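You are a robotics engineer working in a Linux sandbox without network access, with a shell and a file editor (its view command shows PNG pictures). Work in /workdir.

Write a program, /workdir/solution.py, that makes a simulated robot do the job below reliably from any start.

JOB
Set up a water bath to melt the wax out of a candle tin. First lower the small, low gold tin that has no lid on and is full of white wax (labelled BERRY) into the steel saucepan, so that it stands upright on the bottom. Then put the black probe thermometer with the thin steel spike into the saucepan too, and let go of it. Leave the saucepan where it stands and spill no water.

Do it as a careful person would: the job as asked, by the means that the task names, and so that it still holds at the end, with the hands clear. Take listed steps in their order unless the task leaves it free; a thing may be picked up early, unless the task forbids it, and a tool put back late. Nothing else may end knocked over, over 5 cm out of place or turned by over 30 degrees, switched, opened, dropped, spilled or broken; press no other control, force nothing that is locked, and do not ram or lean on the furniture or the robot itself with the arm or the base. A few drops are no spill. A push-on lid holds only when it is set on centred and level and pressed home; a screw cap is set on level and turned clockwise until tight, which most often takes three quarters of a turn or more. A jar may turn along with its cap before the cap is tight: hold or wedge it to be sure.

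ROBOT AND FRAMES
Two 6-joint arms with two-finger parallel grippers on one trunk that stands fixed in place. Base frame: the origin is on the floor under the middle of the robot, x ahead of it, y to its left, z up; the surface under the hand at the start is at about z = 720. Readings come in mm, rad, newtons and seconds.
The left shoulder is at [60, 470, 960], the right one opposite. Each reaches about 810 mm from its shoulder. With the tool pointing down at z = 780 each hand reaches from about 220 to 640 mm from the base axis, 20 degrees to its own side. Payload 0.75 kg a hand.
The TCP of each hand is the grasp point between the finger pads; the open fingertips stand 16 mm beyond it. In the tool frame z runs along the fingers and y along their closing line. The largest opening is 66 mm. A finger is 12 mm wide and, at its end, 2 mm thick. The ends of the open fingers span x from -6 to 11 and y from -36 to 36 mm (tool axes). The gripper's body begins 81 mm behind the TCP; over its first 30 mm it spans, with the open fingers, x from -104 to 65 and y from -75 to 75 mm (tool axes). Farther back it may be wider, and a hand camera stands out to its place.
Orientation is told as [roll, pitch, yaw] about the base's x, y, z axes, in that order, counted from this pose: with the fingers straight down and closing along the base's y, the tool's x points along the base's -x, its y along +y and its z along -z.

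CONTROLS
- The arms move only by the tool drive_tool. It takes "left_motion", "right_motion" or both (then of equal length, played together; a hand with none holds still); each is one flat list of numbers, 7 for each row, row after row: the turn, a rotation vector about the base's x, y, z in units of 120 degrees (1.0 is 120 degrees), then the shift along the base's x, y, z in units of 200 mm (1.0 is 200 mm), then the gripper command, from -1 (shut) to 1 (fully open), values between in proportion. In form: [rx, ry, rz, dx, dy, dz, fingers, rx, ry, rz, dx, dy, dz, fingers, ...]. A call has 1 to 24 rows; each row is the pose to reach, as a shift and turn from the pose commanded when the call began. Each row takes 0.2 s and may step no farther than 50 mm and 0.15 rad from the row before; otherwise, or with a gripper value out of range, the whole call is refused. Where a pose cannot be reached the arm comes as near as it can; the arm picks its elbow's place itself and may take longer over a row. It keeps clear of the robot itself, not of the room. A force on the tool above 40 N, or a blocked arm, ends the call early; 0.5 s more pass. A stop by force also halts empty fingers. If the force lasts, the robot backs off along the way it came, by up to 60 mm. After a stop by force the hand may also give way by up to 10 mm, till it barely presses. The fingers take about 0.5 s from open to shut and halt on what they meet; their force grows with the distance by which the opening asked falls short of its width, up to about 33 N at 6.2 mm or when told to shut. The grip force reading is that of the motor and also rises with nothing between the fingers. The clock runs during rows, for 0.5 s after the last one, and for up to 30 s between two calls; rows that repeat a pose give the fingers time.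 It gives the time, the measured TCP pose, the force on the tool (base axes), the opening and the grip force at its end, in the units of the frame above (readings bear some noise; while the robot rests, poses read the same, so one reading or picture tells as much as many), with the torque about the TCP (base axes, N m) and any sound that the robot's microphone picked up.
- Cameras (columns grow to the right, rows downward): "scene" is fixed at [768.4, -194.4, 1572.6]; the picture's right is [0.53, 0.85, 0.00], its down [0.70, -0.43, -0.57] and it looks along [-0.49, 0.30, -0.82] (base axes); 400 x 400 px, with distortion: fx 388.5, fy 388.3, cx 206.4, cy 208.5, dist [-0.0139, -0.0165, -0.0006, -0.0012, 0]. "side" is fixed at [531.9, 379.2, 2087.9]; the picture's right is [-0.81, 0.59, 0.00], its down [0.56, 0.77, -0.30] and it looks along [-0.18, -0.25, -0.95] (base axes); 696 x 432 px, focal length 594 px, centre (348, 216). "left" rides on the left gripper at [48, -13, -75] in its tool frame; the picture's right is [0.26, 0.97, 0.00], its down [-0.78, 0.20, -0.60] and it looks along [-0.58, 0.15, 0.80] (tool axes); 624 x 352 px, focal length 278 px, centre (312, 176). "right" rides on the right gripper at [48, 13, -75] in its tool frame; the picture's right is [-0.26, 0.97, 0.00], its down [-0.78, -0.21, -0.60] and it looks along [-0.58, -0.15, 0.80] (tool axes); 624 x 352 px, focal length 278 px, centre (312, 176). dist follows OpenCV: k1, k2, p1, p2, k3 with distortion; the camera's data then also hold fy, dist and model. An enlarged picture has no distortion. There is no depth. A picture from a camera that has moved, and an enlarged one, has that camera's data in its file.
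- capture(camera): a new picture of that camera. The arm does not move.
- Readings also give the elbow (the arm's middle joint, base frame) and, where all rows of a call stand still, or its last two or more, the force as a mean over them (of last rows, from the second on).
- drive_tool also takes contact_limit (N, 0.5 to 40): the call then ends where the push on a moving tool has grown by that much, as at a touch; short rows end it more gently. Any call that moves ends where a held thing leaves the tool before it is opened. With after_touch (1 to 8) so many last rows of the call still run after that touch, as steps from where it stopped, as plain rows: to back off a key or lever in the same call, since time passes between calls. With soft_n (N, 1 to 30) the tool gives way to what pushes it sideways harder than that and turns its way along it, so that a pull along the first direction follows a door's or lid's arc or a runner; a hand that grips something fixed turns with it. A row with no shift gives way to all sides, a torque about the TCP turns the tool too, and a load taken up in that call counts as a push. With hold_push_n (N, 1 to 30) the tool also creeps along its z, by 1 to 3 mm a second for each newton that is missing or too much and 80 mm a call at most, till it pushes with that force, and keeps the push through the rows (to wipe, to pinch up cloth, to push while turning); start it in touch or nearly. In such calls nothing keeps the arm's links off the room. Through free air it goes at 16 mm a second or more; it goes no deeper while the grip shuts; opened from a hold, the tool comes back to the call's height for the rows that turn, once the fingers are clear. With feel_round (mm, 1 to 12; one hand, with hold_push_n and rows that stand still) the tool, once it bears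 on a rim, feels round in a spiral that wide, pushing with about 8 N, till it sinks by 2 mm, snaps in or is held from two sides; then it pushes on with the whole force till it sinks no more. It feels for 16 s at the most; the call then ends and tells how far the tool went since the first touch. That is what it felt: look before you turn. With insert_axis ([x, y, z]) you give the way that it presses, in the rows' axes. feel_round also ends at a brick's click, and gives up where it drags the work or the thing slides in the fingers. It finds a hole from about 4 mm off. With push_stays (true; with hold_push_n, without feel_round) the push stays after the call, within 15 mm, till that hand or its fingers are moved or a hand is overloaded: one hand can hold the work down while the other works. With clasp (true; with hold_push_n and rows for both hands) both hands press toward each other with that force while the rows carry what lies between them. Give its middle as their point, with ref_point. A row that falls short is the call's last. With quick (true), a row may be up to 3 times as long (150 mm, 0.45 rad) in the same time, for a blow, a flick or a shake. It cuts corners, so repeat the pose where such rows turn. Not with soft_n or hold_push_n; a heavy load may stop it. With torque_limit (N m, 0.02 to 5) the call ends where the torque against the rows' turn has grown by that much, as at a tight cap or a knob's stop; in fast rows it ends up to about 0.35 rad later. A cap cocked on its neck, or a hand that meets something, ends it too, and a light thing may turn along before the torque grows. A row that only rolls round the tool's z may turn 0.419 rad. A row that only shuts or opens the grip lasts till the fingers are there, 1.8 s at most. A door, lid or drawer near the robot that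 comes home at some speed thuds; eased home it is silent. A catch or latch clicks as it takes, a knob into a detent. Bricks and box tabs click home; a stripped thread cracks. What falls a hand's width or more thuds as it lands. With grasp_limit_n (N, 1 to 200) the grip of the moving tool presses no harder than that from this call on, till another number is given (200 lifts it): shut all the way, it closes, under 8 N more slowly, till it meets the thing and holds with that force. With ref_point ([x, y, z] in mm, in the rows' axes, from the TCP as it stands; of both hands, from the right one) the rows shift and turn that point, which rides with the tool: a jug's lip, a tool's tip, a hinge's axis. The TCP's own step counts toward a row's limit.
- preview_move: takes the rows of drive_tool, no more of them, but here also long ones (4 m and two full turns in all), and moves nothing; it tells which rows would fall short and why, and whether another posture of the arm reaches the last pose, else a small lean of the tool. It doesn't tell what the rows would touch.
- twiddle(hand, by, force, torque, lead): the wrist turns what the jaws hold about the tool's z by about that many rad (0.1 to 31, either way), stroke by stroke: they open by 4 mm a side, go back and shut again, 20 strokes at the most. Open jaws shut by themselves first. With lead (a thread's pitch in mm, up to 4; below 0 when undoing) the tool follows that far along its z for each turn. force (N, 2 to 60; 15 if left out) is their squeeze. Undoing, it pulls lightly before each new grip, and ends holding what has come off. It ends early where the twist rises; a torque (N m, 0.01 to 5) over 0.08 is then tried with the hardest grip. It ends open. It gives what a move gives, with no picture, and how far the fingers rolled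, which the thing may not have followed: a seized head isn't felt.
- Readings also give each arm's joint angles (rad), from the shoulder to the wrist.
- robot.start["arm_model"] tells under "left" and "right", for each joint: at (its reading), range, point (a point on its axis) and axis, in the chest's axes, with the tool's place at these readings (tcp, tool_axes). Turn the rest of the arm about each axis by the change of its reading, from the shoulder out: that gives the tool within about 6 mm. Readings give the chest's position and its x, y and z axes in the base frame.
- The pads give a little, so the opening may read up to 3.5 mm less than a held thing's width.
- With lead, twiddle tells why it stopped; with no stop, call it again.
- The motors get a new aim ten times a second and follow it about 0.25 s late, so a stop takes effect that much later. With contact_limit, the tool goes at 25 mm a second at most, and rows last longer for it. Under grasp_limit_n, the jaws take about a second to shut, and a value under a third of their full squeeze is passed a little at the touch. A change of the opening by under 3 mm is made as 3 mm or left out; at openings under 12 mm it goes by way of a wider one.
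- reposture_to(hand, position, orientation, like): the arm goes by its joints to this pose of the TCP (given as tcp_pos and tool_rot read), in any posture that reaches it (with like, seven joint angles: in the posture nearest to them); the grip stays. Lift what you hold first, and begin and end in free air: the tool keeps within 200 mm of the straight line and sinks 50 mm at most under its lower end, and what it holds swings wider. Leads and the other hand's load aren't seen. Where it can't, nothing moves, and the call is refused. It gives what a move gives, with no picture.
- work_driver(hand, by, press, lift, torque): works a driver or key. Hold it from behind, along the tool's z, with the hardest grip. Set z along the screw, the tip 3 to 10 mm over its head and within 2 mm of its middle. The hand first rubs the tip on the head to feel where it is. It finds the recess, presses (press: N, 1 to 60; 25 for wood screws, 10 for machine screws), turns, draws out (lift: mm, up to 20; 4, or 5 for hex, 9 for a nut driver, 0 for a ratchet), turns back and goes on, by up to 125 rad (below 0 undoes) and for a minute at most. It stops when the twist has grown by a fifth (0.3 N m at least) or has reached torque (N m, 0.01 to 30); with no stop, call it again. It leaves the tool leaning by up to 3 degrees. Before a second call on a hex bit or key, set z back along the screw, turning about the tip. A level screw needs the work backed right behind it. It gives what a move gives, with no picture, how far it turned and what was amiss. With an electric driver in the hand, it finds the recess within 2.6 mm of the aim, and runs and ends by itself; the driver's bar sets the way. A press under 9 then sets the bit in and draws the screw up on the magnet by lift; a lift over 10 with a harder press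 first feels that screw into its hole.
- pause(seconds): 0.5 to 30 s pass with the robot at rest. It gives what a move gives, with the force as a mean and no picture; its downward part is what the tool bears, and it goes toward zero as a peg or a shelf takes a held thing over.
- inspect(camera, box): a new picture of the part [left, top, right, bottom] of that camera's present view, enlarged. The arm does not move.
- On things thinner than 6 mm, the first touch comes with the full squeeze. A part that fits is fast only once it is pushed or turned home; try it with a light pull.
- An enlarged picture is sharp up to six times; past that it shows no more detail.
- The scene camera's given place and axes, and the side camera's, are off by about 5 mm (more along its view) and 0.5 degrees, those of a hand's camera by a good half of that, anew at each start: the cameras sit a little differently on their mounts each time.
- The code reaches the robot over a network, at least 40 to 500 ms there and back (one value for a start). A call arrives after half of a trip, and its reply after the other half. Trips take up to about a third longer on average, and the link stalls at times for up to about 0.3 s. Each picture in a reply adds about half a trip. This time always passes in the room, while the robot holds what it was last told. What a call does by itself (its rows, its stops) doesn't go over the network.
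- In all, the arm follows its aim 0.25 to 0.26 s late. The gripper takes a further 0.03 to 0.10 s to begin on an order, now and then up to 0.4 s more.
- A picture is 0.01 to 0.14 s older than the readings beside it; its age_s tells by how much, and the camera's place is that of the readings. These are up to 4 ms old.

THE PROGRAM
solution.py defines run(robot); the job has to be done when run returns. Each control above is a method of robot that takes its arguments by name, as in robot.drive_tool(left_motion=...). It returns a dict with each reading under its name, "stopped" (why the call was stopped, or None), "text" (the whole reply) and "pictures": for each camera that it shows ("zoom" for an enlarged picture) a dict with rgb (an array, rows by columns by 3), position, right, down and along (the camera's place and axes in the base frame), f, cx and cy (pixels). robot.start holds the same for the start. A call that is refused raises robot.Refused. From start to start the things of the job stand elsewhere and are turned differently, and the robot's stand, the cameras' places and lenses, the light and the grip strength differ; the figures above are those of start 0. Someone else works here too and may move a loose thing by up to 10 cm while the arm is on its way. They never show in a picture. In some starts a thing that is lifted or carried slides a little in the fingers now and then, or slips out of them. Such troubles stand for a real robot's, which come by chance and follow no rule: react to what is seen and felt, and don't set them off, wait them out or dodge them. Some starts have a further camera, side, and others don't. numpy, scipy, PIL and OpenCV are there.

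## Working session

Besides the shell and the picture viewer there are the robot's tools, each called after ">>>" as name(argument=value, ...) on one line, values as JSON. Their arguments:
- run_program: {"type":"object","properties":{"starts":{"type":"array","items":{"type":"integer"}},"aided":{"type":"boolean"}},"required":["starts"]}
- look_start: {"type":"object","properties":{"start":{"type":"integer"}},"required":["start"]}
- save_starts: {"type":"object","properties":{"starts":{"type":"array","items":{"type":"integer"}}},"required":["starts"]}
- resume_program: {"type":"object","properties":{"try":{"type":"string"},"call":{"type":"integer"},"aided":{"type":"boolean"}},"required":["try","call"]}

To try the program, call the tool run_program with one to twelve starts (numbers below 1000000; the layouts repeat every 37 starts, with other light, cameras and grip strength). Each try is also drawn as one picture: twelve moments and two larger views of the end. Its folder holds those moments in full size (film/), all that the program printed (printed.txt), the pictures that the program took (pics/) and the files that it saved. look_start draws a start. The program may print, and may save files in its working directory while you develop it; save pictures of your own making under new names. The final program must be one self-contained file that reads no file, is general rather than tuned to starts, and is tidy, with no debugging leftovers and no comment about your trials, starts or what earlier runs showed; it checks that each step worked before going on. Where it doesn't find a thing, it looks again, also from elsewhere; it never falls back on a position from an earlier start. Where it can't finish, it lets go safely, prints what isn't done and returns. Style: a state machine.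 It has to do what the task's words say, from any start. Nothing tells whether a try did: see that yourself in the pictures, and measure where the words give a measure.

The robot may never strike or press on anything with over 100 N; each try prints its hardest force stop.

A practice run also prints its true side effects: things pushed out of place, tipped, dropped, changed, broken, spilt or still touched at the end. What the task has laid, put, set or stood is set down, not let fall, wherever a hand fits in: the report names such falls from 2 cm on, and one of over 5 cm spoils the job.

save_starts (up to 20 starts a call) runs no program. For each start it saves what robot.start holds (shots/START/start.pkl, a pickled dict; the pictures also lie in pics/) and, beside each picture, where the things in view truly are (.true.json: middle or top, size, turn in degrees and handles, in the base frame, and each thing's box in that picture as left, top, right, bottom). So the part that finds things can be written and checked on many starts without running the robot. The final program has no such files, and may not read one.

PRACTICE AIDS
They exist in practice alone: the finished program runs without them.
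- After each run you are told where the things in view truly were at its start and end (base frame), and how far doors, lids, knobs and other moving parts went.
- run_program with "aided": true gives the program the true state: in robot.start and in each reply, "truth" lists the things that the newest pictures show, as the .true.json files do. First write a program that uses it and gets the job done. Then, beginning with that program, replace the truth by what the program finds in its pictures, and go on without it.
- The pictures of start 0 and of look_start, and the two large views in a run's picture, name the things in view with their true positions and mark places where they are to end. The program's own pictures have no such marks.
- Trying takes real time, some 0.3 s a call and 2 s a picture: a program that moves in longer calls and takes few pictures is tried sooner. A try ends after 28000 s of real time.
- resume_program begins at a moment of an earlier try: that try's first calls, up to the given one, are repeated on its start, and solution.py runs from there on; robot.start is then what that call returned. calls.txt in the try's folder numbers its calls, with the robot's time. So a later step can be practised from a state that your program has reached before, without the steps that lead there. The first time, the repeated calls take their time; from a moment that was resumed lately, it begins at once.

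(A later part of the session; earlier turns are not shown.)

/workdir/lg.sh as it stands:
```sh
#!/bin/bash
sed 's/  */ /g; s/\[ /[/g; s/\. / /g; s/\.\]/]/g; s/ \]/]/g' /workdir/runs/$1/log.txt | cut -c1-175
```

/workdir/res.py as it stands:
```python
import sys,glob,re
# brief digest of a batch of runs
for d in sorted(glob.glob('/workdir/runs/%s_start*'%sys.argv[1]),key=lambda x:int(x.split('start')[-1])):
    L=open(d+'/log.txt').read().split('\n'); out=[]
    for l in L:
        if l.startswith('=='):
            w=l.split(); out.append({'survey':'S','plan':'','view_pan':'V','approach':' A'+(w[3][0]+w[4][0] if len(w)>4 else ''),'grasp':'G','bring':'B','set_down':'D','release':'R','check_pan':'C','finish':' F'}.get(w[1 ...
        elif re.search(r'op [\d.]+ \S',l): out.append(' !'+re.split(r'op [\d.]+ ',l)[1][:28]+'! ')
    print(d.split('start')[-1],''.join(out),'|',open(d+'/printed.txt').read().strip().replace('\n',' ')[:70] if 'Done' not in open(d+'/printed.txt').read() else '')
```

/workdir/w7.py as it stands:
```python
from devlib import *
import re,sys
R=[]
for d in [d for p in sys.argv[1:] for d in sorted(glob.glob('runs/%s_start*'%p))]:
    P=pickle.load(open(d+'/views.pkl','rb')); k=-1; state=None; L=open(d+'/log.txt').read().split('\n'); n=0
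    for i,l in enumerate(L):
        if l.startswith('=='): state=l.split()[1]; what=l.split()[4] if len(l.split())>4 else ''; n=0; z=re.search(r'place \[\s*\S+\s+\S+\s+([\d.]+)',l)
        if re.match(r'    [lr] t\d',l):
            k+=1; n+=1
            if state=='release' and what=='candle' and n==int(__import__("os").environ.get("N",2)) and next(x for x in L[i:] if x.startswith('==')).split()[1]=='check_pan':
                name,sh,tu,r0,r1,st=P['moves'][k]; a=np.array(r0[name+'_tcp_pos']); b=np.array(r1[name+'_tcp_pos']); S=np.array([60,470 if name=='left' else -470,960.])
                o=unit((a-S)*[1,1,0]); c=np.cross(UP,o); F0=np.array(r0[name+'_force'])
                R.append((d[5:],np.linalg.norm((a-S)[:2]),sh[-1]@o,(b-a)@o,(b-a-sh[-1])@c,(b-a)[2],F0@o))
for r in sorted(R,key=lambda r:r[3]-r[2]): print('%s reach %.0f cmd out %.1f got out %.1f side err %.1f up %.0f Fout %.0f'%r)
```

```bash
cd /workdir && python3 res.py 036; N=3 python3 w7.py 036; ./lg.sh 036_start110 | sed -n '/== bring t[0-9]* left candle/,/== check_pan/p' | sed 's/ candle tin cost/ c/; s/skew.*//' | cut -c1-150 | head -150
```

```text
109 SV ArcGBDRC ArtGBDRC F | 
110 S ArcG <lost> <search>S Arc <search>SV Alc !stopped in row 1 (left hand)!  Alc !stopped in row 8 (left hand)!  Alc !stopped in row 8 (left hand)!  AlcG <put_back> !stopped in row 1 (left hand)! RS AlcGBDRC ArtGBDR AltGBDRC F | 
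134 SV Arc <search>S ArcGBDRC ArtGBDRC F | 
157 S Arc <search>S ArcGBDRV AlcGBDRC ArtGBDR AltGBDRC F | 
158 S ArcGBDRV AlcGBDRC ArtGBDR AltGBDRC F | 
162 S Arc <search>S ArcGBDRV AlcGBDRC ArtGBDR AltGBDRC F | 
036_start157 reach 461 cmd out 3.3 got out 3.9 side err 1.3 up 64 Fout -5
036_start162 reach 538 cmd out -2.1 got out -1.4 side err 1.7 up 60 Fout -3
036_start158 reach 467 cmd out 1.8 got out 3.2 side err 1.9 up 60 Fout -4
036_start109 reach 563 cmd out -10.8 got out -6.8 side err -1.2 up 58 Fout 7
036_start134 reach 588 cmd out -9.9 got out -5.6 side err 1.0 up 64 Fout -3
036_start110 reach 385 cmd out -8.8 got out -2.7 side err -1.1 up 69 Fout 2
== bring t138 left c 5.3 src [379.3 -22.2 719.7] hold [-1 -1 25.3] [3.7 -9.3 -0.1] place [389 316.1 726.8] 45 
 l t140 cmd [0 0 107.4] [0 0 0] got [3.8 -5.7 106] [0 0 0] at [381 -27.7 883.6] F [-1 3 -9] op 57.0 
 l t143 cmd [7 303.2 1.4] [-1.5 -2.5 -14.8] got [10.5 295.9 27.2] [-2.6 -0.2 -15.1] at [391.5 268.2 910.8] F [15 -8 -4] op 57.0 
 l t144 cmd [-3.5 7.3 -56.8] [2.6 -0.2 0.1] got [-2.9 8.8 -41.9] [1.3 -1.5 0.2] at [388.6 277 868.9] F [3 -1 6] op 57.0 
 fit o042 candl ok sup 0.94 seen 0.74 [390.4 275.3 843.6] d [0.2 -0.1 -0.1] n [-2.5 1.6] yaw -90
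 fit o042 candl ok sup 0.94 seen 0.74 [390.3 275.2 843.5] d [0.2 -0.2 6.8] n [-2.5 1.6] yaw -90
 fit o042 candl ok sup 0.78 seen 0.82 [391.2 271.2 841.2] d [1 -4.2 -2.5] n [-3.7 -2] yaw -90
 fit o042 sauce ok sup 0.92 seen 0.21 [380.8 298.1 724.2] d [3.9 2.8 3.5] n [-0.9 -1.4] yaw -94
== set_down t144 left c 5.3 src [379.3 -22.2 719.7] hold [-1 -0.7 25.4] [2.6 -9.1 0] place [391.5 275.3 730.2] -90 
 l t147 cmd [2.2 -0.7 -103.3] [1.6 2.5 -0.3] got [-3.5 1.2 -105.8] [1.8 3.1 -0.3] at [385.1 278.2 763.1] F [-9 4 6] op 57.0 
 l t148 cmd [5.8 -2.2 0.6] [-0.3 -0.6 0.3] got [4.5 -1.1 -0.8] [-0 -0.5 0.3] at [389.6 277.1 762.3] F [-11 6 5] op 57.0 
 fit o043 candl ok sup 0.85 seen 0.76 [390.1 276.9 737.7] d [-0.1 0.7 0.8] n [1.1 -0.8] yaw -90
 fit o043 candl ok sup 0.89 seen 0.73 [390.2 276.6 737.3] d [0 0.3 7.4] n [0.2 -0.3] yaw -90
 fit o043 candl ok sup 0.74 seen 0.82 [390.5 273.5 736] d [0.3 -2.8 -0.9] n [-0.6 -6.6] yaw -90
 l t150 cmd [-0 -0 -3] [0 0 0] got [0.6 0.1 -2.8] [0.1 0 0.1] at [390.2 277.2 759.5] F [-11 6 6] op 57.0 
 l t151 cmd [-0 -0 -3] [0 0 0] got [0.2 0.2 -3.7] [0.2 -0 0.2] at [390.4 277.4 755.8] F [-11 6 6] op 57.0 
 l t152 cmd [-0 -0 -3] [0 0 0] got [0.6 -0.2 -2.5] [-0.1 -0.1 -0.1] at [391 277.2 753.3] F [-11 6 6] op 57.0 
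 l t153 cmd [-0 -0 -3] [0 0 0] got [0.6 -0.8 -1.4] [-0.1 -0.2 0.1] at [391.6 276.4 751.9] F [-9 5 11] op 57.0 
 l t154 cmd [-0 -0 -3] [0 0 0] got [0.7 -0.6 0] [-0.1 -0.1 -0.3] at [392.3 275.8 751.9] F [-10 6 15] op 57.0 
 l t155 cmd [0 0 4.3] [0 0 0] got [0.3 -0.1 0] [-0.1 -0 0.3] at [392.6 275.7 751.9] F [-7 3 6] op 57.0 
== release t155 left c 5.3 src [379.3 -22.2 719.7] hold [-0.6 -0.9 24.6] [3.6 -9.7 -0] place [391.5 275.3 730.2] -90 
 l t156 cmd [0 0 0] [0 0 0] got [-0.3 0.3 -0.1] [0.2 0 -0.3] at [392.3 276 751.8] F [-9 4 4] op 66.0 
 l t157 cmd [5.6 -3.3 12.1] [-0.9 -1.6 0] got [0.1 -0.5 0.2] [-0.1 0.1 -0] at [392.4 275.5 752] F [2 -1 -7] op 66.0 
 l t159 cmd [-3.6 11.2 68.9] [0.1 -0.2 0] got [1.1 7.2 69] [-0.3 -0.6 -0.3] at [393.5 282.7 821] F [11 -5 -8] op 66.0 
== check_pan t159 left c 5.3 src [379.3 -22.2 719.7] hold [-0.6 -0.9 24.6] [3.6 -9.7 -0] place [391.5 275.3 730.2] -90 
```

View /workdir/runs/036_start110/film.png

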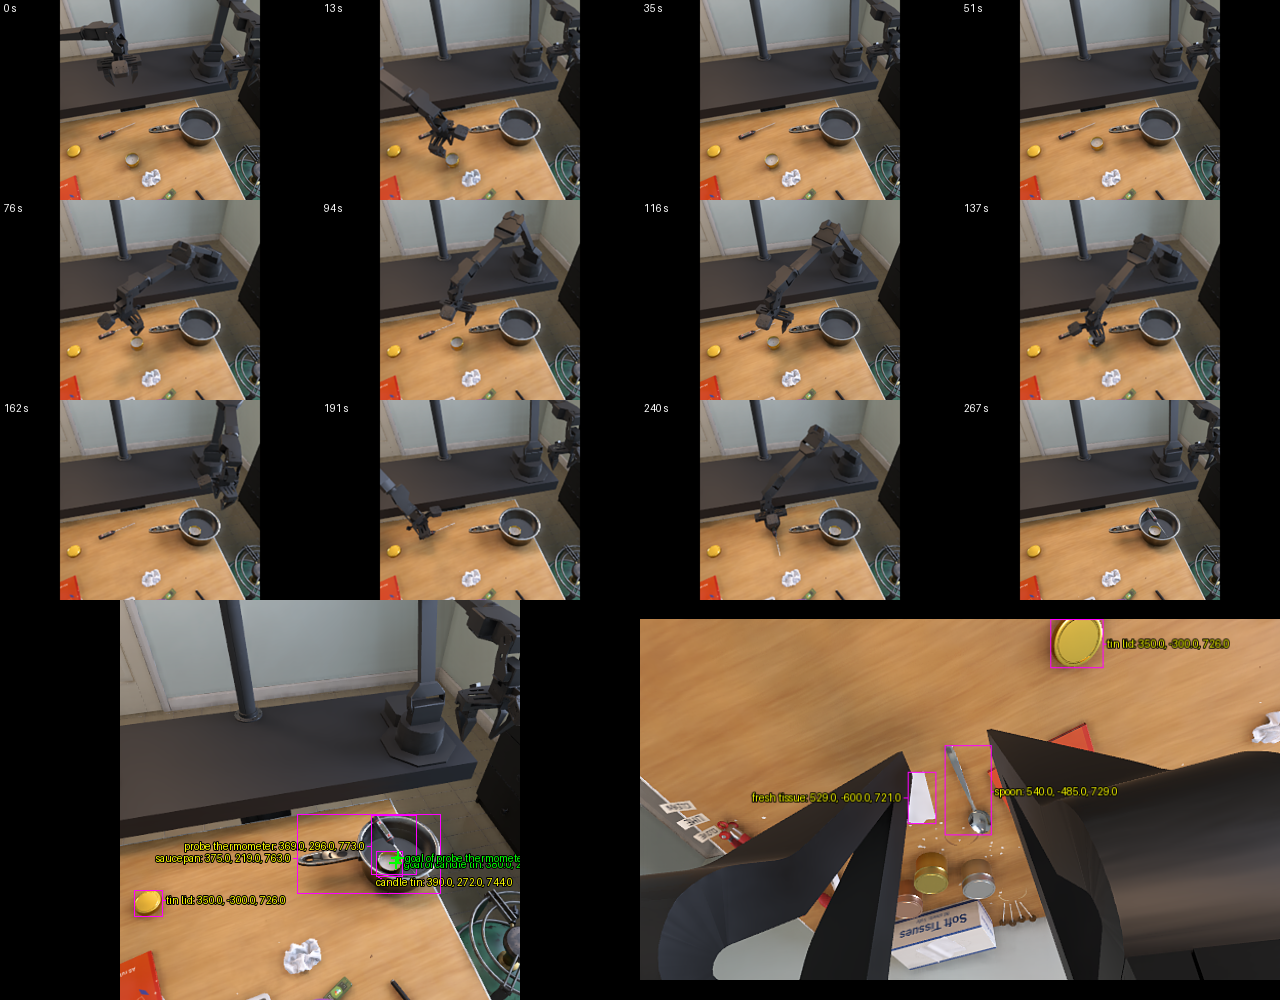

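```bash
cd /workdir && ls && ./lg.sh 036_start110 | cut -c1-220 | head -150
```

```text
__pycache__
dev.py
devlib.py
dg.sh
e1.py
e10.py
e11.py
e12.py
e13.py
e14.py
e15.py
e16.py
e17.py
e18.py
e19.py
e2.py
e20.py
e21.py
e3.py
e4.py
e5.py
e6.py
e7.py
e8.py
e9.py
edit.py
ev.sh
final_v1.py
final_v2.py
final_v3.py
lg.sh
lib0.py
mk.sh
mont.py
p0.py
pics
res.py
runs
shots
slides.py
solution.py
src
src_v1
src_v2
src_v3
src_v4
src_v5
src_v6
src_v7
src_v8
src_v9
start0
t1.py
t2.py
t3.py
t4.py
t5.py
t6.py
t7.py
t8.py
t9.py
tools_list.py
u1.py
u10.py
u11.py
u12.py
u13.py
u14.py
u15.py
u16.py
u17.py
u18.py
u19.py
u2.py
u20.py
u21.py
u22.py
u23.py
u24.py
u25.py
u26.py
u27.py
u28.py
u29.py
u3.py
u30.py
u31.py
u32.py
u33.py
u34.py
u35.py
u4.py
u5.py
u6.py
u7.py
u8.py
u9.py
v
w1.py
w2.py
w3.py
w4.py
w5.py
w6.py
w7.py
wax.pkl
== survey t0
 fit o004 sauce ok sup 0.58 seen 1.00 [384.1 282.4 720] d [0.1 0.4 0] n [0 0] yaw 0
 fit o005 candl ok sup 0.84 seen 1.00 [466.4 -49.9 720] d [-1.6 -0.4 0] n [0 0] yaw 0
 fit o006 therm ok sup 0.87 seen 1.00 [296.4 -156.9 720] d [-3.6 -2.9 0] n [0 0] yaw 106
== plan t0
 l t7 cmd [-130.3 79.2 -33.5] [-0.2 -0.7 0.1] got [-128.6 78.6 -31.4] [-0.3 -0.2 -0.1] at [301.9 469.2 1032.1] F [13 0 7] op 66.0 
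== approach t7 right candle tin cost 6.9 src [466.4 -49.9 720] hold [0.9 0.8 26.1] [-4 -10 -0.3] place [280 60 720] 90 skew [0 0 0]
 r t10 cmd [149 -57 -150.9] [2.4 -11 59.3] got [146.2 -58.2 -139.9] [3.6 -10.4 59.4] at [434.9 -83.9 896] F [2 4 6] op 66.0 
 r t11 cmd [2.8 1.2 -46.2] [-0.7 -1.1 -0.2] got [5.2 0.3 -47.1] [-0.5 -0.8 0.1] at [440.1 -83.6 848.9] F [3 2 6] op 66.0 
 fit o008 candl ok sup 0.74 seen 1.00 [461.4 -47.3 717.7] d [-5 2.6 -2.3] n [0 0] yaw 60
 fit o008 candl ok sup 0.75 seen 1.00 [461.4 -47.3 717.7] d [1 1.1 -2.3] n [0 0] yaw 0
 r t13 cmd [10.5 29.2 -34.4] [-0.2 -0.2 -0.2] got [7.3 25.7 -41.4] [-0.5 0 -0.4] at [447.4 -57.9 807.5] F [-15 -17 2] op 66.0 
 r t14 cmd [4.1 4.2 1.1] [0.3 -0.3 0.2] got [4.4 5.2 0.9] [-0 0 -0.1] at [451.8 -52.7 808.4] F [-16 -18 2] op 66.0 
 fit o009 candl ok sup 0.93 seen 1.00 [460.5 -48.3 717.7] d [-1 -1.1 0] n [3.1 -0.5] yaw 60
 r t16 cmd [7.4 0.1 -24.7] [0.8 2.8 0.3] got [6.1 0.2 -24.8] [0.7 2.5 0.6] at [457.9 -52.5 783.6] F [-16 -16 4] op 66.0 
 fit o010 candl ok sup 0.94 seen 1.00 [466 -48.5 718.4] d [0.7 0.7 0.2] n [-0.7 0.5] yaw 60
 r t18 cmd [4 3.3 -18.5] [-0.4 -0.4 -0.3] got [4 2.8 -17.2] [-0.2 -0.1 -0.3] at [461.9 -49.7 766.4] F [-16 -17 4] op 66.0 
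 fit o011 candl ok sup 0.97 seen 0.99 [465 -47.8 718.9] d [-0.3 0.2 0.5] n [0 0] yaw 60
 r t19 cmd [2.4 2.8 -18.4] [-0.2 -0.3 0] got [2.8 1.6 -18.7] [-0.3 -0.3 -0.1] at [464.7 -48.1 747.7] F [-17 -16 6] op 66.0 
 r t20 cmd [-0 -0 -2.7] [0 0 0] got [0.7 1 -1.5] [0.2 -0.1 0.1] at [465.4 -47.1 746.2] F [-10 -12 5] op 66.0 
 r t21 cmd [-0 -0 -1.5] [0 0 0] got [-0.2 0.2 -1.3] [0 -0 0] at [465.2 -46.9 744.9] F [-10 -11 6] op 66.0 
 fit o012 candl ok sup 1.00 seen 0.81 [465.1 -48 718.7] d [0.1 -0.2 -0.2] n [0 0] yaw 60
== grasp t21 right candle tin cost 6.9 src [465.1 -48 718.7] hold [0.9 0.8 26.1] [-4 -10 -0.3] place [280 60 720] 90 skew [-1.8 -1.6 0]
 r t23 cmd [0 0 0] [0 0 0] got [0.3 0.2 -0.4] [-0.2 -0 -0] at [465.5 -46.7 744.5] F [-6 -9 6] op 57.6 
 r t25 cmd [0 0 35] [0 0 0] got [-6 -6.2 4.5] [-1.9 1.8 -0.1] at [459.5 -52.9 749] F [3 2 -9] op 57.6 
 r t26 cmd [6 6.2 30.5] [1.9 -1.8 0] got [6.2 6.4 31.1] [1.8 -1.8 0.1] at [465.7 -46.5 780.1] F [-1 -2 -9] op 47.7 
 fit o013 candl NO sup 0.02 seen 0.64 [465.7 -48.8 754.2] d [-0 -0.7 -0.1] n [0.1 -0.2] yaw 60
 fit o013 candl NO sup 0.22 seen 0.77 [467.2 -47.2 735.9] d [1.5 1 -11.4] n [-5.1 -8.8] yaw 60
 fit o013 candl NO sup 0.24 seen 0.72 [463 -44.8 748.3] d [-2.6 3.3 -6.1] n [-4.2 -16.1] yaw 60
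== lost t26 right candle tin cost 6.9 src [465.1 -48 718.7] hold [1.3 0.8 25.8] [-4.2 -10.1 -0.3] place [280 60 720] 90 skew [-1.8 -1.6 0]
 r t28 cmd [0 0 0] [0 0 0] got [0.3 1.8 4.5] [0.2 -0.3 -0] at [466 -44.7 784.6] F [-3 -3 -7] op 66.0 
 r t30 cmd [0 0 100.4] [0 0 0] got [2.9 3.2 96.3] [-0.1 0.2 0] at [468.9 -41.5 880.9] F [0 -2 -9] op 66.0 
== search t30 right candle tin cost 6.9 src [465.1 -48 718.7] hold [1.3 0.8 25.8] [-4.2 -10.1 -0.3] place [280 60 720] 90 skew [-1.8 -1.6 0]
 r t34 cmd [-168.7 -428.7 149.1] [-2.1 11.6 -59.2] got [-161.6 -421.8 179.2] [-1.1 8.5 -59.4] at [307.3 -463.3 1060.1] F [13 1 5] op 66.0 
 r t34 cmd [-7.1 -6.9 -30.1] [1 2.5 -0.2] got [-9.1 -8 -25.4] [0.9 2.3 -0.6] at [298.2 -471.3 1034.7] F [8 0 7] op 66.0 
== survey t34 right candle tin cost 6.9 src [465.1 -48 718.7] hold [1.3 0.8 25.8] [-4.2 -10.1 -0.3] place [280 60 720] 90 skew [-1.8 -1.6 0]
 fit o015 candl ok sup 0.85 seen 1.00 [469.4 -52.3 720] d [-0.1 0.2 0] n [0 0] yaw 0
== plan t34 right candle tin cost 6.9 src [465.1 -48 718.7] hold [1.3 0.8 25.8] [-4.2 -10.1 -0.3] place [280 60 720] 90 skew [-1.8 -1.6 0]
== approach t34 right candle tin cost 7.4 src [469.4 -52.3 720] hold [0.9 0 26.1] [0 -10 0] place [320 0 720] 30 skew [-1.8 -1.6 0]
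 r t40 cmd [141 388.8 -149.7] [3.8 -9.2 45] got [139.1 382.2 -154.6] [3.9 -9 45] at [437.3 -89.1 880.1] F [-15 -15 -1] op 66.0 
 r t41 cmd [1.9 6.6 -30] [-0 -0.3 0.3] got [1.9 5.8 -29.3] [-0.3 0.1 0.4] at [439.2 -83.3 850.8] F [-14 -15 2] op 66.0 
 fit o017 candl ok sup 0.87 seen 1.00 [467.6 -50.8 720.5] d [-1.9 1.5 0.5] n [0 0] yaw 45
 r t43 cmd [20.2 24.3 -33.3] [0.3 -0.4 -0.1] got [19.6 26.4 -35.1] [0.2 -0.6 0.1] at [458.8 -56.9 815.7] F [-18 -19 2] op 66.0 
 fit o018 candl NO sup 0.01 seen 1.00 [471.9 -48.7 722.1] d [4.3 2.1 1.7] n [-0 -0] yaw 45
 fit o018 candl NO sup 0.16 seen 0.38 [580.2 -148 735.9] d [-20.9 10.8 15.5] n [0.2 0.8] yaw -0
 fit o018 candl NO sup 0.12 seen 1.00 [527.1 -12.2 731.1] d [-8 -0.4 10.7] n [0.3 -2.2] yaw 0
 r t45 cmd [3.1 3.3 18] [1.3 -1.2 0] got [1.2 1.8 0.2] [0.3 -0.3 -0] at [460 -55.1 815.9] F [6 6 -4] op 66.0 
 r t46 cmd [-4.7 -5.2 27.4] [-0.3 0.3 0.1] got [-2.9 -3.1 22.7] [-0.1 0.1 0.1] at [457.1 -58.2 838.6] F [19 19 -3] op 66.0 
== search t46 right candle tin cost 7.4 src [467.6 -50.8 720.5] hold [0.9 0 26.1] [0 -10 0] place [320 0 720] 30 skew [-1.8 -1.6 0]
 r t47 cmd [0 0 46.4] [0 0 0] got [-2.6 -1.9 40.7] [-0.7 0.8 0.2] at [454.5 -60.1 879.3] F [0 0 -9] op 66.0 
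 r t51 cmd [-154.3 -410.1 150.7] [-3.6 8.8 -45.1] got [-144.8 -402.1 177.8] [-2.8 7 -45.2] at [309.7 -462.2 1057.1] F [7 0 -3] op 66.0 
== survey t51 right candle tin cost 7.4 src [467.6 -50.8 720.5] hold [0.9 0 26.1] [0 -10 0] place [320 0 720] 30 skew [-1.8 -1.6 0]
 fit o020 candl ok sup 0.86 seen 1.00 [388 -18.2 720] d [-0.5 -0.2 0] n [0 0] yaw 0
== plan t51 right candle tin cost 7.4 src [467.6 -50.8 720.5] hold [0.9 0 26.1] [0 -10 0] place [320 0 720] 30 skew [-1.8 -1.6 0]
== view_pan t51 left candle tin cost 5.5 src [388 -18.2 720] hold [4 0 25.5] [0 5 0] place [363.3 294.4 726] -30 skew [0 0 0]
 l t55 cmd [18.3 -186.7 -104.9] [-0 -0.1 0] got [15.3 -183.3 -101.4] [0.4 -0.3 0.3] at [315.1 286.1 930.5] F [-11 9 -2] op 66.0 
 fit o022 sauce ok sup 0.62 seen 0.71 [370.6 284.9 718.8] d [-13.5 2.5 -1.2] n [1.7 2.8] yaw -94
 fit o022 sauce ok sup 0.61 seen 0.71 [370.3 284.7 718.9] d [-1.7 -6.7 -1.1] n [1.9 3] yaw -0
== plan t55 left candle tin cost 5.5 src [388 -18.2 720] hold [4 0 25.5] [0 5 0] place [363.3 294.4 726] -30 skew [3.3 0.3 0]
== approach t55 left candle tin cost 5.2 src [388 -18.2 720] hold [4 0 25.5] [0 5 0] place [356.2 307.4 726.8] -30 skew [3.3 0.3 0]
 l t62 cmd [56.8 -213.1 -31.3] [0.5 -3.7 -144.3] got [59.2 -211.4 -35.5] [3.6 4 -143.9] at [374.3 74.7 895] F [-13 18 -3] op 66.0 
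 l t65 cmd [25.8 -96.9 -14.2] [0.3 -4.8 -65.4] got [25.3 -98.7 -17.9] [2.4 -1.4 -65.4] at [399.6 -24 877.1] F [-18 28 -2] op 66.0 
 l t66 cmd [-1.9 0.1 -19.8] [-1.8 -1.3 -0.5] got [-4.1 3.4 -42.1] [0.2 0.1 -0.8] at [395.5 -20.6 835] F [-17 24 -1] op 66.0 stopped in row 1 (left hand): the force on the tool
 fit o023 candl ok sup 0.87 seen 1.00 [385.5 -7.8 721.9] d [-2.5 10.4 1.9] n [0 0] yaw 150
 l t68 cmd [2.2 -3.2 18.7] [-1.5 -1 0] got [1.2 -1.4 2] [-0.4 -0.3 0] at [396.7 -22 837] F [18 -26 -3] op 66.0 
== plan t68 left candle tin cost 5.2 src [385.5 -7.8 721.9] hold [4 0 25.5] [0 5 0] place [356.2 307.4 726.8] -30 skew [3.3 0.3 0]
== approach t68 left candle tin cost 4.0 src [385.5 -7.8 721.9] hold [4 0 25.5] [0 5 0] place [356.2 307.4 726.8] -30 skew [3.3 0.3 0]
 l t70 cmd [0 0 48] [0 0 0] got [2.3 -4 66.9] [-1.5 -1.1 -0.3] at [399 -26 903.9] F [-18 24 -4] op 66.0 
 l t71 cmd [-2.3 4 -18.9] [1.6 1.1 0.2] got [-1.3 2.3 -15.3] [1.2 0.9 0.3] at [397.7 -23.7 888.6] F [7 -10 4] op 66.0 
 l t76 cmd [-4.4 2.3 -1.7] [-1.4 10.9 147.2] got [-7.3 5.3 -16.8] [-4.9 2.1 147.3] at [390.4 -18.4 871.8] F [-10 12 -7] op 66.0 
 l t78 cmd [-4.4 2.3 -1.7] [1.1 15.3 146.8] got [-0.8 1.3 -9.3] [-0.4 0.9 38.1] at [389.6 -17.1 862.5] F [9 -11 1] op 66.0 stopped in row 8 (left hand): the force on the tool 
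 fit o024 candl ok sup 0.82 seen 1.00 [383.9 -6.9 723] d [-1.6 0.9 1.1] n [0 0] yaw 105
 l t80 cmd [1.7 -2.5 18.5] [-1.5 -1 0] got [0.2 -0.9 4.8] [-0.2 -0 -0.2] at [389.8 -18 867.3] F [12 -17 -2] op 66.0 
== plan t80 left candle tin cost 4.0 src [383.9 -6.9 723] hold [4 0 25.5] [0 5 0] place [356.2 307.4 726.8] -30 skew [3.3 0.3 0]
== approach t80 left candle tin cost 4.2 src [383.9 -6.9 723] hold [4 0 25.5] [0 5 0] place [356.2 307.4 726.8] -30 skew [3.3 0.3 0]
 l t82 cmd [0 0 17.7] [0 0 0] got [1.7 -2.3 33.9] [-1.3 -1 -0.2] at [391.5 -20.3 901.2] F [-7 9 -1] op 66.0 
 l t83 cmd [-1.7 2.3 -16.2] [1.4 1 0.1] got [-1.1 1.4 -10.3] [0.7 0.7 0.2] at [390.4 -18.9 890.9] F [7 -9 5] op 66.0 
 l t85 cmd [-3.6 1.1 -5.9] [2.1 10.4 129.6] got [-2.3 3.8 -26.6] [1.4 0.7 35.7] at [388.1 -15.1 864.3] F [-12 16 -4] op 66.0 stopped in row 8 (left hand): the force on the too
 fit o025 candl ok sup 0.86 seen 1.00 [384 -7.5 723.5] d [0.1 -0.6 0.5] n [0 0] yaw 105
 l t87 cmd [1.7 -2.5 18.4] [-1.5 -1 0] got [1 -1.9 3.8] [-0.5 -0.2 -0.2] at [389.1 -17 868.1] F [22 -31 0] op 66.0 
== plan t87 left candle tin cost 4.2 src [384 -7.5 723.5] hold [4 0 25.5] [0 5 0] place [356.2 307.4 726.8] -30 skew [3.3 0.3 0]
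== approach t87 left candle tin cost 4.3 src [384 -7.5 723.5] hold [0.9 0 26.1] [0 -10 0] place [377 277.4 726.8] -90 skew [3.3 0.3 0]
 l t89 cmd [0 0 16.9] [0 0 0] got [-0.8 0.6 20.3] [-0.2 -0.1 -0.2] at [388.3 -16.4 888.4] F [-8 11 -6] op 66.0 
 l t91 cmd [-41.4 30.3 -3.4] [-3.4 -11.7 -39.7] got [-39.3 28.2 -1.9] [-2.7 -8.7 -39.9] at [349 11.8 886.5] F [14 -23 -2] op 66.0 
 l t92 cmd [-2.1 2.1 -32.8] [0.4 -1.9 -0.2] got [-2.3 1.1 -20.7] [-0.4 -2.3 -0.8] at [346.7 12.9 865.8] F [8 -14 1] op 66.0 
 l t93 cmd [0.2 1 -12.1] [0.8 0.4 0.5] got [0.8 0.1 -2.5] [-0.2 -0.6 0.4] at [347.5 13 863.3] F [5 -5 5] op 66.0 
 l t94 cmd [-0.6 0.9 -9.6] [1 0.9 0.1] got [-2.6 3 -11] [1.3 1 0.2] at [344.9 16 852.3] F [-11 20 -1] op 66.0 
 fit o026 candl ok sup 0.92 seen 1.00 [384.8 -3.4 721.9] d [0.8 4.1 -1.7] n [0 0] yaw -30
 l t96 cmd [29.8 -13.6 -33.4] [-0.4 -0.1 -0] got [26.7 -12.7 -34.2] [0.3 0.1 0] at [371.6 3.3 818.1] F [-14 18 3] op 66.0 
 fit o027 candl ok sup 0.87 seen 1.00 [384.5 -5.4 720.4] d [-0.3 -1.9 -1.5] n [1 0.5] yaw -30
 l t98 cmd [9.4 -4.8 -32] [-1.1 0.9 -0] got [10.4 -4.2 -32.7] [-1.3 1.4 -0.1] at [382 -0.9 785.4] F [-14 18 4] op 66.0 
 fit o028 candl ok sup 0.89 seen 1.00 [386.3 -5.1 719.7] d [0.1 -0.6 -0.9] n [-0.3 -0.3] yaw -30
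 l t100 cmd [1.6 -3.2 -18.9] [0.5 -0.8 -0] got [3.9 -2 -19.8] [0.7 -0.9 -0.1] at [385.9 -2.9 765.6] F [-14 20 4] op 66.0 
 l t101 cmd [-2.2 -1.3 -0.2] [-0.1 0.1 0.1] got [-1.2 -1.2 0] [-0.2 -0 -0] at [384.7 -4.1 765.6] F [-10 16 5] op 66.0 
 fit o029 candl ok sup 0.90 seen 1.00 [386 -6.2 719.4] d [0.1 -0.7 -0.2] n [0 0] yaw -30
 l t102 cmd [1.7 -2.3 -17.1] [0.1 0.2 0.1] got [0.5 -1.2 -16.5] [0.1 0.1 0] at [385.2 -5.3 749.1] F [-13 20 7] op 66.0 
 l t103 cmd [-0 -0 -3] [0 0 0] got [0.8 -1.1 -0.9] [-0.2 -0.1 -0] at [386 -6.4 748.2] F [-9 15 6] op 66.0 
 l t104 cmd [-0 -0 -2.6] [0 0 0] got [-0.3 0.4 -4.1] [0.1 -0 0] at [385.7 -6 744.1] F [-10 15 6] op 66.0 
 fit o030 candl ok sup 0.91 seen 0.88 [385.9 -6.1 720] d [-0.1 0.1 0.6] n [0 0] yaw -30
== grasp t104 left candle tin cost 4.3 src [385.9 -6.1 720] hold [0.9 0 26.1] [0 -10 0] place [377 277.4 726.8] -90 skew [4 -0 0]
 l t106 cmd [0 0 0] [0 0 0] got [0.4 -1.3 -0.3] [-0.2 -0 0.1] at [386.1 -7.3 743.8] F [-15 20 5] op 57.0 
 l t108 cmd [0 0 35] [0 0 0] got [-5.4 7.4 7] [2.3 1.6 0.2] at [380.7 0.1 750.8] F [2 -2 -9] op 57.0 
 l t109 cmd [5.4 -7.4 28] [-2.3 -1.6 0] got [5.2 -7.9 26.1] [-2.3 -1.4 -0.2] at [385.9 -7.8 776.9] F [-3 1 -8] op 58.5 
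 fit o031 candl NO sup 0.04 seen 0.74 [386.8 -7.9 752.2] d [1.7 -0.5 -0.9] n [0.9 -0.2] yaw -30
 fit o031 candl NO sup 0.07 seen 0.77 [385 -6.6 745.6] d [-0.2 0.8 -0.5] n [-1 1.8] yaw -30
 fit o031 candl NO sup 0.13 seen 0.92 [386.3 -7.9 749.1] d [1.2 -0.5 -4] n [21.4 -10.1] yaw -30
== put_back t109 left candle tin cost 4.3 src [385.9 -6.1 720] hold [0.8 -0 23.8] [-0.1 -10.3 -0] place [377 277.4 726.8] -90 skew [4 -0 0]
 l t111 cmd [0.7 1.3 -21.1] [0 -0.2 0] got [1.2 -0.3 2.9] [-0 -0.3 0] at [387.1 -8.1 779.8] F [-3 5 -1] op 0.0 stopped in row 1 (left hand): the held thing left the tool; the 
== release t111 left candle tin cost 4.3 src [385.9 -6.1 720] hold [0.8 -0 23.8] [-0.1 -10.3 -0] place [385.9 -6.1 720] -30 skew [4 -0 0]
 l t113 cmd [0 0 0] [0 0 0] got [0.3 0.3 0] [0.1 -0 -0.1] at [387.4 -7.8 779.8] F [2 -4 0] op 66.0 
 l t114 cmd [3.2 -4.7 18.2] [-1.5 -1 0] got [0.1 -0.7 0] [-0.1 -0.1 -0] at [387.5 -8.5 779.8] F [5 -9 -8] op 66.0 
 l t116 cmd [-11.1 7.1 68.8] [0.2 0.1 0] got [-6.8 4.8 69.1] [-0.1 0 -0] at [380.7 -3.7 848.9] F [5 -7 -7] op 66.0 
 fit o032 candl NO sup 0.04 seen 1.00 [387.6 -5 750.4] d [1.2 2.7 -5.6] n [0 0] yaw -30
 fit o032 candl NO sup 0.93 seen 0.86 [378.2 -20.4 722.6] d [17.3 -6.7 -33.4] n [0 0] yaw 0
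 fit o032 candl NO sup 0.30 seen 0.48 [487.5 26.3 759.8] d [-2.4 5.5 3.8] n [0 0] yaw 0
== plan t116 left candle tin cost 4.3 src [385.9 -6.1 720] hold [0.8 -0 23.8] [-0.1 -10.3 -0] place [385.9 -6.1 720] -30 skew [4 -0 0]
== survey t116 left candle tin cost 4.3 src [385.9 -6.1 720] hold [0.8 -0 23.8] [-0.1 -10.3 -0] place [385.9 -6.1 720] -30 skew [4 -0 0]
 fit o034 candl ok sup 0.85 seen 1.00 [380.4 -33.8 720] d [-0.6 -0.8 0] n [0 0] yaw 0
== plan t116 left candle tin cost 4.3 src [385.9 -6.1 720] hold [0.8 -0 23.8] [-0.1 -10.3 -0] place [385.9 -6.1 720] -30 skew [4 -0 0]
== approach t116 left candle tin cost 5.3 src [380.4 -33.8 720] hold [0.9 -0.8 26.1] [4 -10 0.3] place [389 316.1 726.8] 45 skew [4 -0 0]
 l t120 cmd [0 0 36.1] [0 0 0] got [-0.3 -1.4 32.7] [0.4 0.2 -0.1] at [380.4 -5.1 881.6] F [-1 3 -9] op 66.0 
 l t122 cmd [-19.2 10.5 3.4] [0.2 -4.7 -44] got [-19.8 6.9 12.4] [1.1 -1.3 -43.7] at [360.6 1.8 894] F [16 -23 -2] op 66.0 
 l t123 cmd [0.6 3.6 -44.2] [0.8 -2.2 -0.3] got [1.8 3.4 -26.8] [-0.6 -2.7 -0.6] at [362.4 5.2 867.2] F [7 -8 4] op 66.0 
 l t124 cmd [-1.2 0.2 -17.4] [1.5 0.5 0.2] got [-1 1 -12] [1 -0 0] at [361.4 6.2 855.2] F [-6 10 3] op 66.0 
 fit o036 candl ok sup 0.94 seen 1.00 [380.3 -19.3 723.9] d [-0.1 14.5 3.9] n [0 0] yaw -75
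 l t126 cmd [10.2 -15.8 -34.4] [0.5 0.5 0.2] got [9 -13.3 -37] [0.9 0.7 0.1] at [370.4 -7.1 818.2] F [-14 21 2] op 66.0 
 fit o037 candl ok sup 0.91 seen 1.00 [379.6 -20.6 721.4] d [-0.7 -1.3 -2.5] n [-0.1 0.5] yaw -75
 l t128 cmd [3.9 -7.8 -31.5] [-0.9 -0.2 0.2] got [3.1 -6.4 -32] [-0.4 0.1 0.3] at [373.5 -13.5 786.2] F [-14 20 3] op 66.0 
 fit o038 candl ok sup 0.85 seen 1.00 [379.4 -21.5 720.3] d [-0 -1.6 -1] n [-0.4 0.5] yaw -75
 l t130 cmd [2.5 -5.4 -19.2] [-1 -0.8 -0.1] got [4.3 -6.8 -16.4] [-1.7 -1.3 0.1] at [377.8 -20.3 769.8] F [-5 7 6] op 66.0 
 l t131 cmd [-2.1 1.8 -0.5] [0.8 0.5 -0.4] got [-2.2 2.2 -3.6] [0.9 0.7 -0.2] at [375.6 -18.1 766.2] F [-13 20 4] op 66.0 
 fit o039 candl ok sup 0.87 seen 0.96 [379.4 -21.6 719.5] d [0.5 -0.7 -0.7] n [0 0] yaw -75
 l t132 cmd [2.9 -4.1 -17.7] [-0.1 -0.2 -0.1] got [1.8 -2.6 -17] [0.5 0.3 -0.2] at [377.4 -20.7 749.2] F [-13 20 5] op 66.0 
 l t133 cmd [-0 -0 -3] [0 0 0] got [0.1 -0.4 -3.9] [-0 -0 -0] at [377.5 -21.1 745.3] F [-14 20 6] op 66.0 
 fit o040 candl ok sup 0.97 seen 0.84 [379.3 -22.2 719.7] d [-0 -0.6 0.3] n [0 0] yaw -75
== grasp t133 left candle tin cost 5.3 src [379.3 -22.2 719.7] hold [0.9 -0.8 26.1] [4 -10 0.3] place [389 316.1 726.8] 45 skew [4.1 1.1 0]
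 l t135 cmd [0 0 0] [0 0 0] got [0.6 -1.4 -0.2] [-0.3 -0.2 -0.3] at [378.1 -22.5 745.1] F [-6 7 4] op 57.0 
 l t137 cmd [0 0 35] [0 0 0] got [-4.5 6.2 7.4] [1.9 1.5 0.1] at [373.6 -16.3 752.5] F [6 -9 -10] op 57.0 
 l t138 cmd [4.5 -6.2 27.6] [-1.9 -1.5 0.1] got [3.6 -5.7 25.1] [-1.6 -1.3 -0.2] at [377.2 -22 777.6] F [-1 3 -10] op 57.0 
 fit o041 candl ok sup 0.99 seen 0.74 [378.4 -22.7 752.3] d [0.5 -0.9 0.1] n [-0.1 0] yaw -75
 fit o041 candl ok sup 0.99 seen 0.74 [378.4 -22.7 752.3] d [0.5 -1 7.1] n [-0.1 0] yaw -75
 fit o041 candl ok sup 0.73 seen 0.86 [381.3 -28.5 748.8] d [3.5 -6.8 -3.4] n [1.4 -7.2] yaw -75
== bring t138 left candle tin cost 5.3 src [379.3 -22.2 719.7] hold [-1 -1 25.3] [3.7 -9.3 -0.1] place [389 316.1 726.8] 45 skew [4.1 1.1 0]
 l t140 cmd [0 0 107.4] [0 0 0] got [3.8 -5.7 106] [0 0 0] at [381 -27.7 883.6] F [-1 3 -9] op 57.0 
 l t143 cmd [7 303.2 1.4] [-1.5 -2.5 -14.8] got [10.5 295.9 27.2] [-2.6 -0.2 -15.1] at [391.5 268.2 910.8] F [15 -8 -4] op 57.0 
 l t144 cmd [-3.5 7.3 -56.8] [2.6 -0.2 0.1] got [-2.9 8.8 -41.9] [1.3 -1.5 0.2] at [388.6 277 868.9] F [3 -1 6] op 57.0 
 fit o042 candl ok sup 0.94 seen 0.74 [390.4 275.3 843.6] d [0.2 -0.1 -0.1] n [-2.5 1.6] yaw -90
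 fit o042 candl ok sup 0.94 seen 0.74 [390.3 275.2 843.5] d [0.2 -0.2 6.8] n [-2.5 1.6] yaw -90
 fit o042 candl ok sup 0.78 seen 0.82 [391.2 271.2 841.2] d [1 -4.2 -2.5] n [-3.7 -2] yaw -90
 fit o042 sauce ok sup 0.92 seen 0.21 [380.8 298.1 724.2] d [3.9 2.8 3.5] n [-0.9 -1.4] yaw -94
```

```bash
cd /workdir && cat src/c_arm.py
```

```text
# ---------------------------------------------------------------- arms

UPPER_ARM, FOREARM, WRIST_TO_TCP = 305.9, 300.0, 200.0
CROSSING_HEIGHT = TABLE + 165    # of the TCP, clear of the pan and the stand
HEADINGS = np.arange(24) * 15 * DEG
MOST_FRICTION = 7.0              # N, of the upward force that is read without any touch
SHOULDER_PLAY = 1.8 * DEG        # how far the joint's aim turns back before the joint follows
NEVER = 1e6                      # the cost of what cannot be done


def beyond(value, easy, limit):
    """A cost that is 0 up to easy, grows to 1 at limit, and forbids what lies past it."""
    share = np.maximum((value - easy) / (limit - easy), 0)
    return np.where(share > 1, NEVER, share ** 2)


def lean_and_yaw(axes):
    """Split a tool's orientation into a turn about the vertical and then a lean (rotation vector)."""
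    across = np.cross(-UP, axes[:, 2])
    lean = across / np.sinc(np.arccos(np.clip(-axes[2, 2], -1, 1)) / np.pi)
    return lean, bearing((turn(-lean) @ axes @ TOOL_DOWN)[:, 0])


class Arm:
    """One arm. Its readings are corrected by skew, the tilt between the hand as read and as it truly
    is, which is learnt from upright things in its camera and turns with the arm's first joint."""

    def __init__(self, robot, name, readings):
        self.robot, self.name, self.readings = robot, name, readings
        self.shoulder = np.add(readings["chest position"], readings["arm_model"][name]["point"][1])
        self.skew, self.skew_doubt = np.zeros(3), 3.5 * DEG
        self.asked_opening = FULL_OPENING
        self.sinking_force = 0.0         # what the joints' friction reads as while the hand comes down freely
        self.stops = 0                   # by force; the slip of a load leaves the fingers shut and is not counted
        self.rest = Pose(self.shoulder + [240, 0, 70], TOOL_DOWN)
        self.mount, self.calibrated = None, False
        self.calibrate(readings["pictures"][name])

    @property
    def opening(self):
        return self.readings[self.name + "_opening"]

    @property
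    def upward_force(self):
        return self.readings[self.name + "_force"][2]

    @property
    def tool(self):
        at = np.array(self.readings[self.name + "_tcp_pos"], float)
        axes = Rotation.from_euler("xyz", self.readings[self.name + "_tool_rot"]).as_matrix() @ TOOL_DOWN
        return Pose(at, self.correction(at) @ axes)

    def correction(self, at):
        return yawed(bearing(at - self.shoulder)) @ turn(self.skew) @ yawed(-bearing(at - self.shoulder))

    def as_read(self, tool):
        return Pose(tool.at, np.swapaxes(self.correction(tool.at), -1, -2) @ tool.axes)

    def calibrate(self, picture):
        nominal = self.as_read(self.tool).inverse() @ camera_of(picture)
        mount = true_mount(picture, nominal, self.opening)
        self.mount, self.calibrated = mount or nominal, mount is not None

    def look(self, hidden=()):
        reply = self.robot.capture(camera=self.name)
        self.readings.update(reply)
        picture, tool = reply["pictures"][self.name], self.tool
        if not self.calibrated and self.opening > FULL_OPENING - 2:
            self.calibrate(picture)
        fingers = [tool.points(solid) for solid in finger_solids(self.opening)]
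        return View(picture, tool @ self.mount, fingers + list(hidden))

    def learn_tilt(self, seen, error):
        """Put the tilt error (a rotation vector) of a thing that stands level down to the hand."""
        at = self.tool.at
        self.skew = self.skew - yawed(-bearing(at - self.shoulder)) @ error
        self.skew_doubt = max(0.7 * self.skew_doubt, 1.5 * DEG)
        return Pose(at + turn(-error) @ (seen.at - at), turn(-error) @ seen.axes)

    def solids(self):
        """Rough outlines of the links and the hand, to blank them out of the fixed cameras' pictures."""
        tool, elbow = self.tool, np.array(self.readings[self.name + "_elbow"], float)
        wrist, ball = tool.points([0, 0, -WRIST_TO_TCP]), 55 * np.vstack([np.eye(3), -np.eye(3)])
        body = list(product((-104, 65), (-75, 75), (-81, -130))) + [(0, 0, -WRIST_TO_TCP)]
        return [np.vstack([self.shoulder + ball, elbow + ball]), np.vstack([elbow + ball, wrist + ball]),
                tool.points(body)] + [tool.points(solid) for solid in finger_solids(self.opening)]

    def strain(self, tools):
        """The cost of the arm's posture for each of these tool poses, by how near its limits it comes."""
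        axes = self.as_read(tools).axes
        along = axes[..., 2]
        wrist = tools.at - WRIST_TO_TCP * along - self.shoulder
        span = np.linalg.norm(wrist, axis=-1)
        hinge = unit(np.cross(UP, wrist))
        bend = np.arccos(np.clip((UPPER_ARM ** 2 + span ** 2 - FOREARM ** 2) / (2 * UPPER_ARM * span), -1, 1))
        rise = np.arcsin(wrist[..., 2] / span) + bend
        elbow = UPPER_ARM * (np.cos(rise)[..., None] * np.cross(hinge, UP) + np.sin(rise)[..., None] * UP)
        forearm = unit(wrist - elbow)
        wrist_hinge = unit(np.cross(forearm, along))
        pitch, roll, spin = (np.arccos(np.clip(np.sum(a * b, -1), -1, 1)) for a, b in
                             ((forearm, along), (hinge, wrist_hinge), (wrist_hinge, axes[..., 1])))
        return (6 * beyond(span, 535, 598) + beyond(-rise, -16 * DEG, -9.2 * DEG) + beyond(-pitch, -0.7, -0.3)
                + beyond(roll, 0.4, 1.2) + beyond(spin, 1.2, 2.8))

    def vantage(self, target, distance, yaw):
        """An easy pose, with about this yaw, that has target in the clear between the fingers, or None."""
        outward = unit(np.cross(target - self.shoulder, UP))
        ways = list(product((0, 10, 20, 30), HEADINGS))
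        axes = np.array([turn(lean * DEG * outward) @ yawed(yaw + away) @ TOOL_DOWN for lean, away in ways])
        tools = Pose(target - axes @ [-0.3 * distance - 30, 0, distance], axes)
        costs = self.strain(tools) + [(lean / 15) ** 2 + 2 * wrap(away) ** 2 for lean, away in ways]
        return tools[costs.argmin()] if costs.min() < NEVER / 10 else None

    def drive(self, shifts, turns):
        grip, height = 2 * self.asked_opening / FULL_OPENING - 1, self.tool.at[2]
        rows = np.hstack([np.divide(turns, 120 * DEG), np.divide(shifts, 200), np.full((len(shifts), 1), grip)])
        reply = self.robot.drive_tool(**{self.name + "_motion": rows.ravel().tolist()})
        self.readings.update(reply)
        if self.tool.at[2] < height - 12:
            self.sinking_force = min(self.upward_force, MOST_FRICTION)
        self.stops += reply["stopped"] is not None and self.opening > 5
        return reply["stopped"] is None

    def fingers(self, opening):
        self.asked_opening = opening
        return self.drive(np.zeros((3, 3)), np.zeros((3, 3)))

    def nudge(self, shift):
        return self.drive([shift], [np.zeros(3)])

    def path(self, start, goal, step):
        """Poses from start to goal, at most step apart, turning the way that the wrist allows."""
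        ends = []
        for pose in (start, goal):
            lean, yaw = lean_and_yaw(pose.axes)
            azimuth = bearing(pose.at - self.shoulder)
            ends.append(np.concatenate([pose.at, lean, [azimuth + wrap(yaw - azimuth)]]))
        way = ends[1] - ends[0]
        count = int(max(np.linalg.norm(way[:3]) / step, (np.linalg.norm(way[3:6]) + abs(way[6])) / 0.12)) + 1
        rows = np.linspace(ends[0], ends[1], count + 1)
        return Pose(rows[:, :3], turn(rows[:, 3:6]) @ yawed(rows[:, 6]) @ TOOL_DOWN)

    def glide(self, goal, step):
        """Ask for the move from the present pose to goal."""
        path = self.path(self.as_read(self.tool), self.as_read(goal), step)
        for first in range(0, len(path.at) - 1, 22):
            rows = path[first + 1:first + 23]
            if not self.drive(rows.at - path.at[first], turn_of(rows.axes @ path.axes[first].T)):
                return False
        return True

    def miss(self, goal):
        """How far the tool is from goal, in place and in angle."""
        tool = self.tool
        return np.linalg.norm(goal.at - tool.at), np.linalg.norm(turn_of(goal.axes @ tool.axes.T))

    def move(self, goal, within=10.0, step=35.0):
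        """Go to goal; the soft joints fall short, so ask again for what is left. False if it was stopped."""
        for _ in range(3 if within > 5 else 7):
            shift, angle = self.miss(goal)
            if shift < within and angle < (1.2 + 0.4 * within) * DEG:
                break
            if not self.glide(goal, step):
                return False
        return True

    def descend(self, goal, within):
        """Come down to goal; False if the hand meets something on the way.
        Its height matters little, so the joints are spared from turning back for it."""
        for _ in range(6):
            if not self.glide(goal, 12) or self.upward_force > MOST_FRICTION + 4:
                return False
            along = goal.axes[:, 2]
            short = (goal.at - self.tool.at) @ along
            if -8 < short < 3:
                goal = goal.shifted(-short * along)
            shift, angle = self.miss(goal)
            if shift < within and angle < 2 * DEG:
                break
        return True

    def sink(self, depth):
        """Go down in short steps, by depth at most. If the hand meets something, ease off it and say so."""
        floor = self.tool.at[2] - depth
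        for _ in range(int(depth / 3) + 8):
            height = self.tool.at[2]
            if height < floor + 0.8:
                break
            if not self.nudge(-np.clip(height - floor, 1.5, 3) * UP):
                return True
            push = self.upward_force - self.sinking_force
            if push > 4 and height - self.tool.at[2] < 1.2:
                self.nudge(min(push / 2, 6) * UP)
                return True
        return False

    def travel(self, goal, height, within=10.0):
        """Rise to height, cross over to goal and come down on it. False if it was stopped."""
        return (self.move(self.tool.raised_to(height)) and self.move(goal.raised_to(height), max(within, 15))
                and self.move(goal, within))

    def back_off(self, distance):
        """Withdraw along the fingers. The shoulder's play is taken up first, or the hand would swing inward."""
        tool = self.tool
        swing = SHOULDER_PLAY * unit(np.cross(tool.at - self.shoulder, UP))
        self.drive([np.cross(swing, tool.at - self.shoulder)], [swing])
        self.move(tool.shifted(-distance * tool.axes[:, 2]), step=15)

    def park(self):
        """Go to the side, out of the way of the other arm and of the cameras. False if already there."""
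        if self.miss(self.rest)[0] < 40:
            return False
        self.travel(self.rest, CROSSING_HEIGHT, 30)
        return True
```

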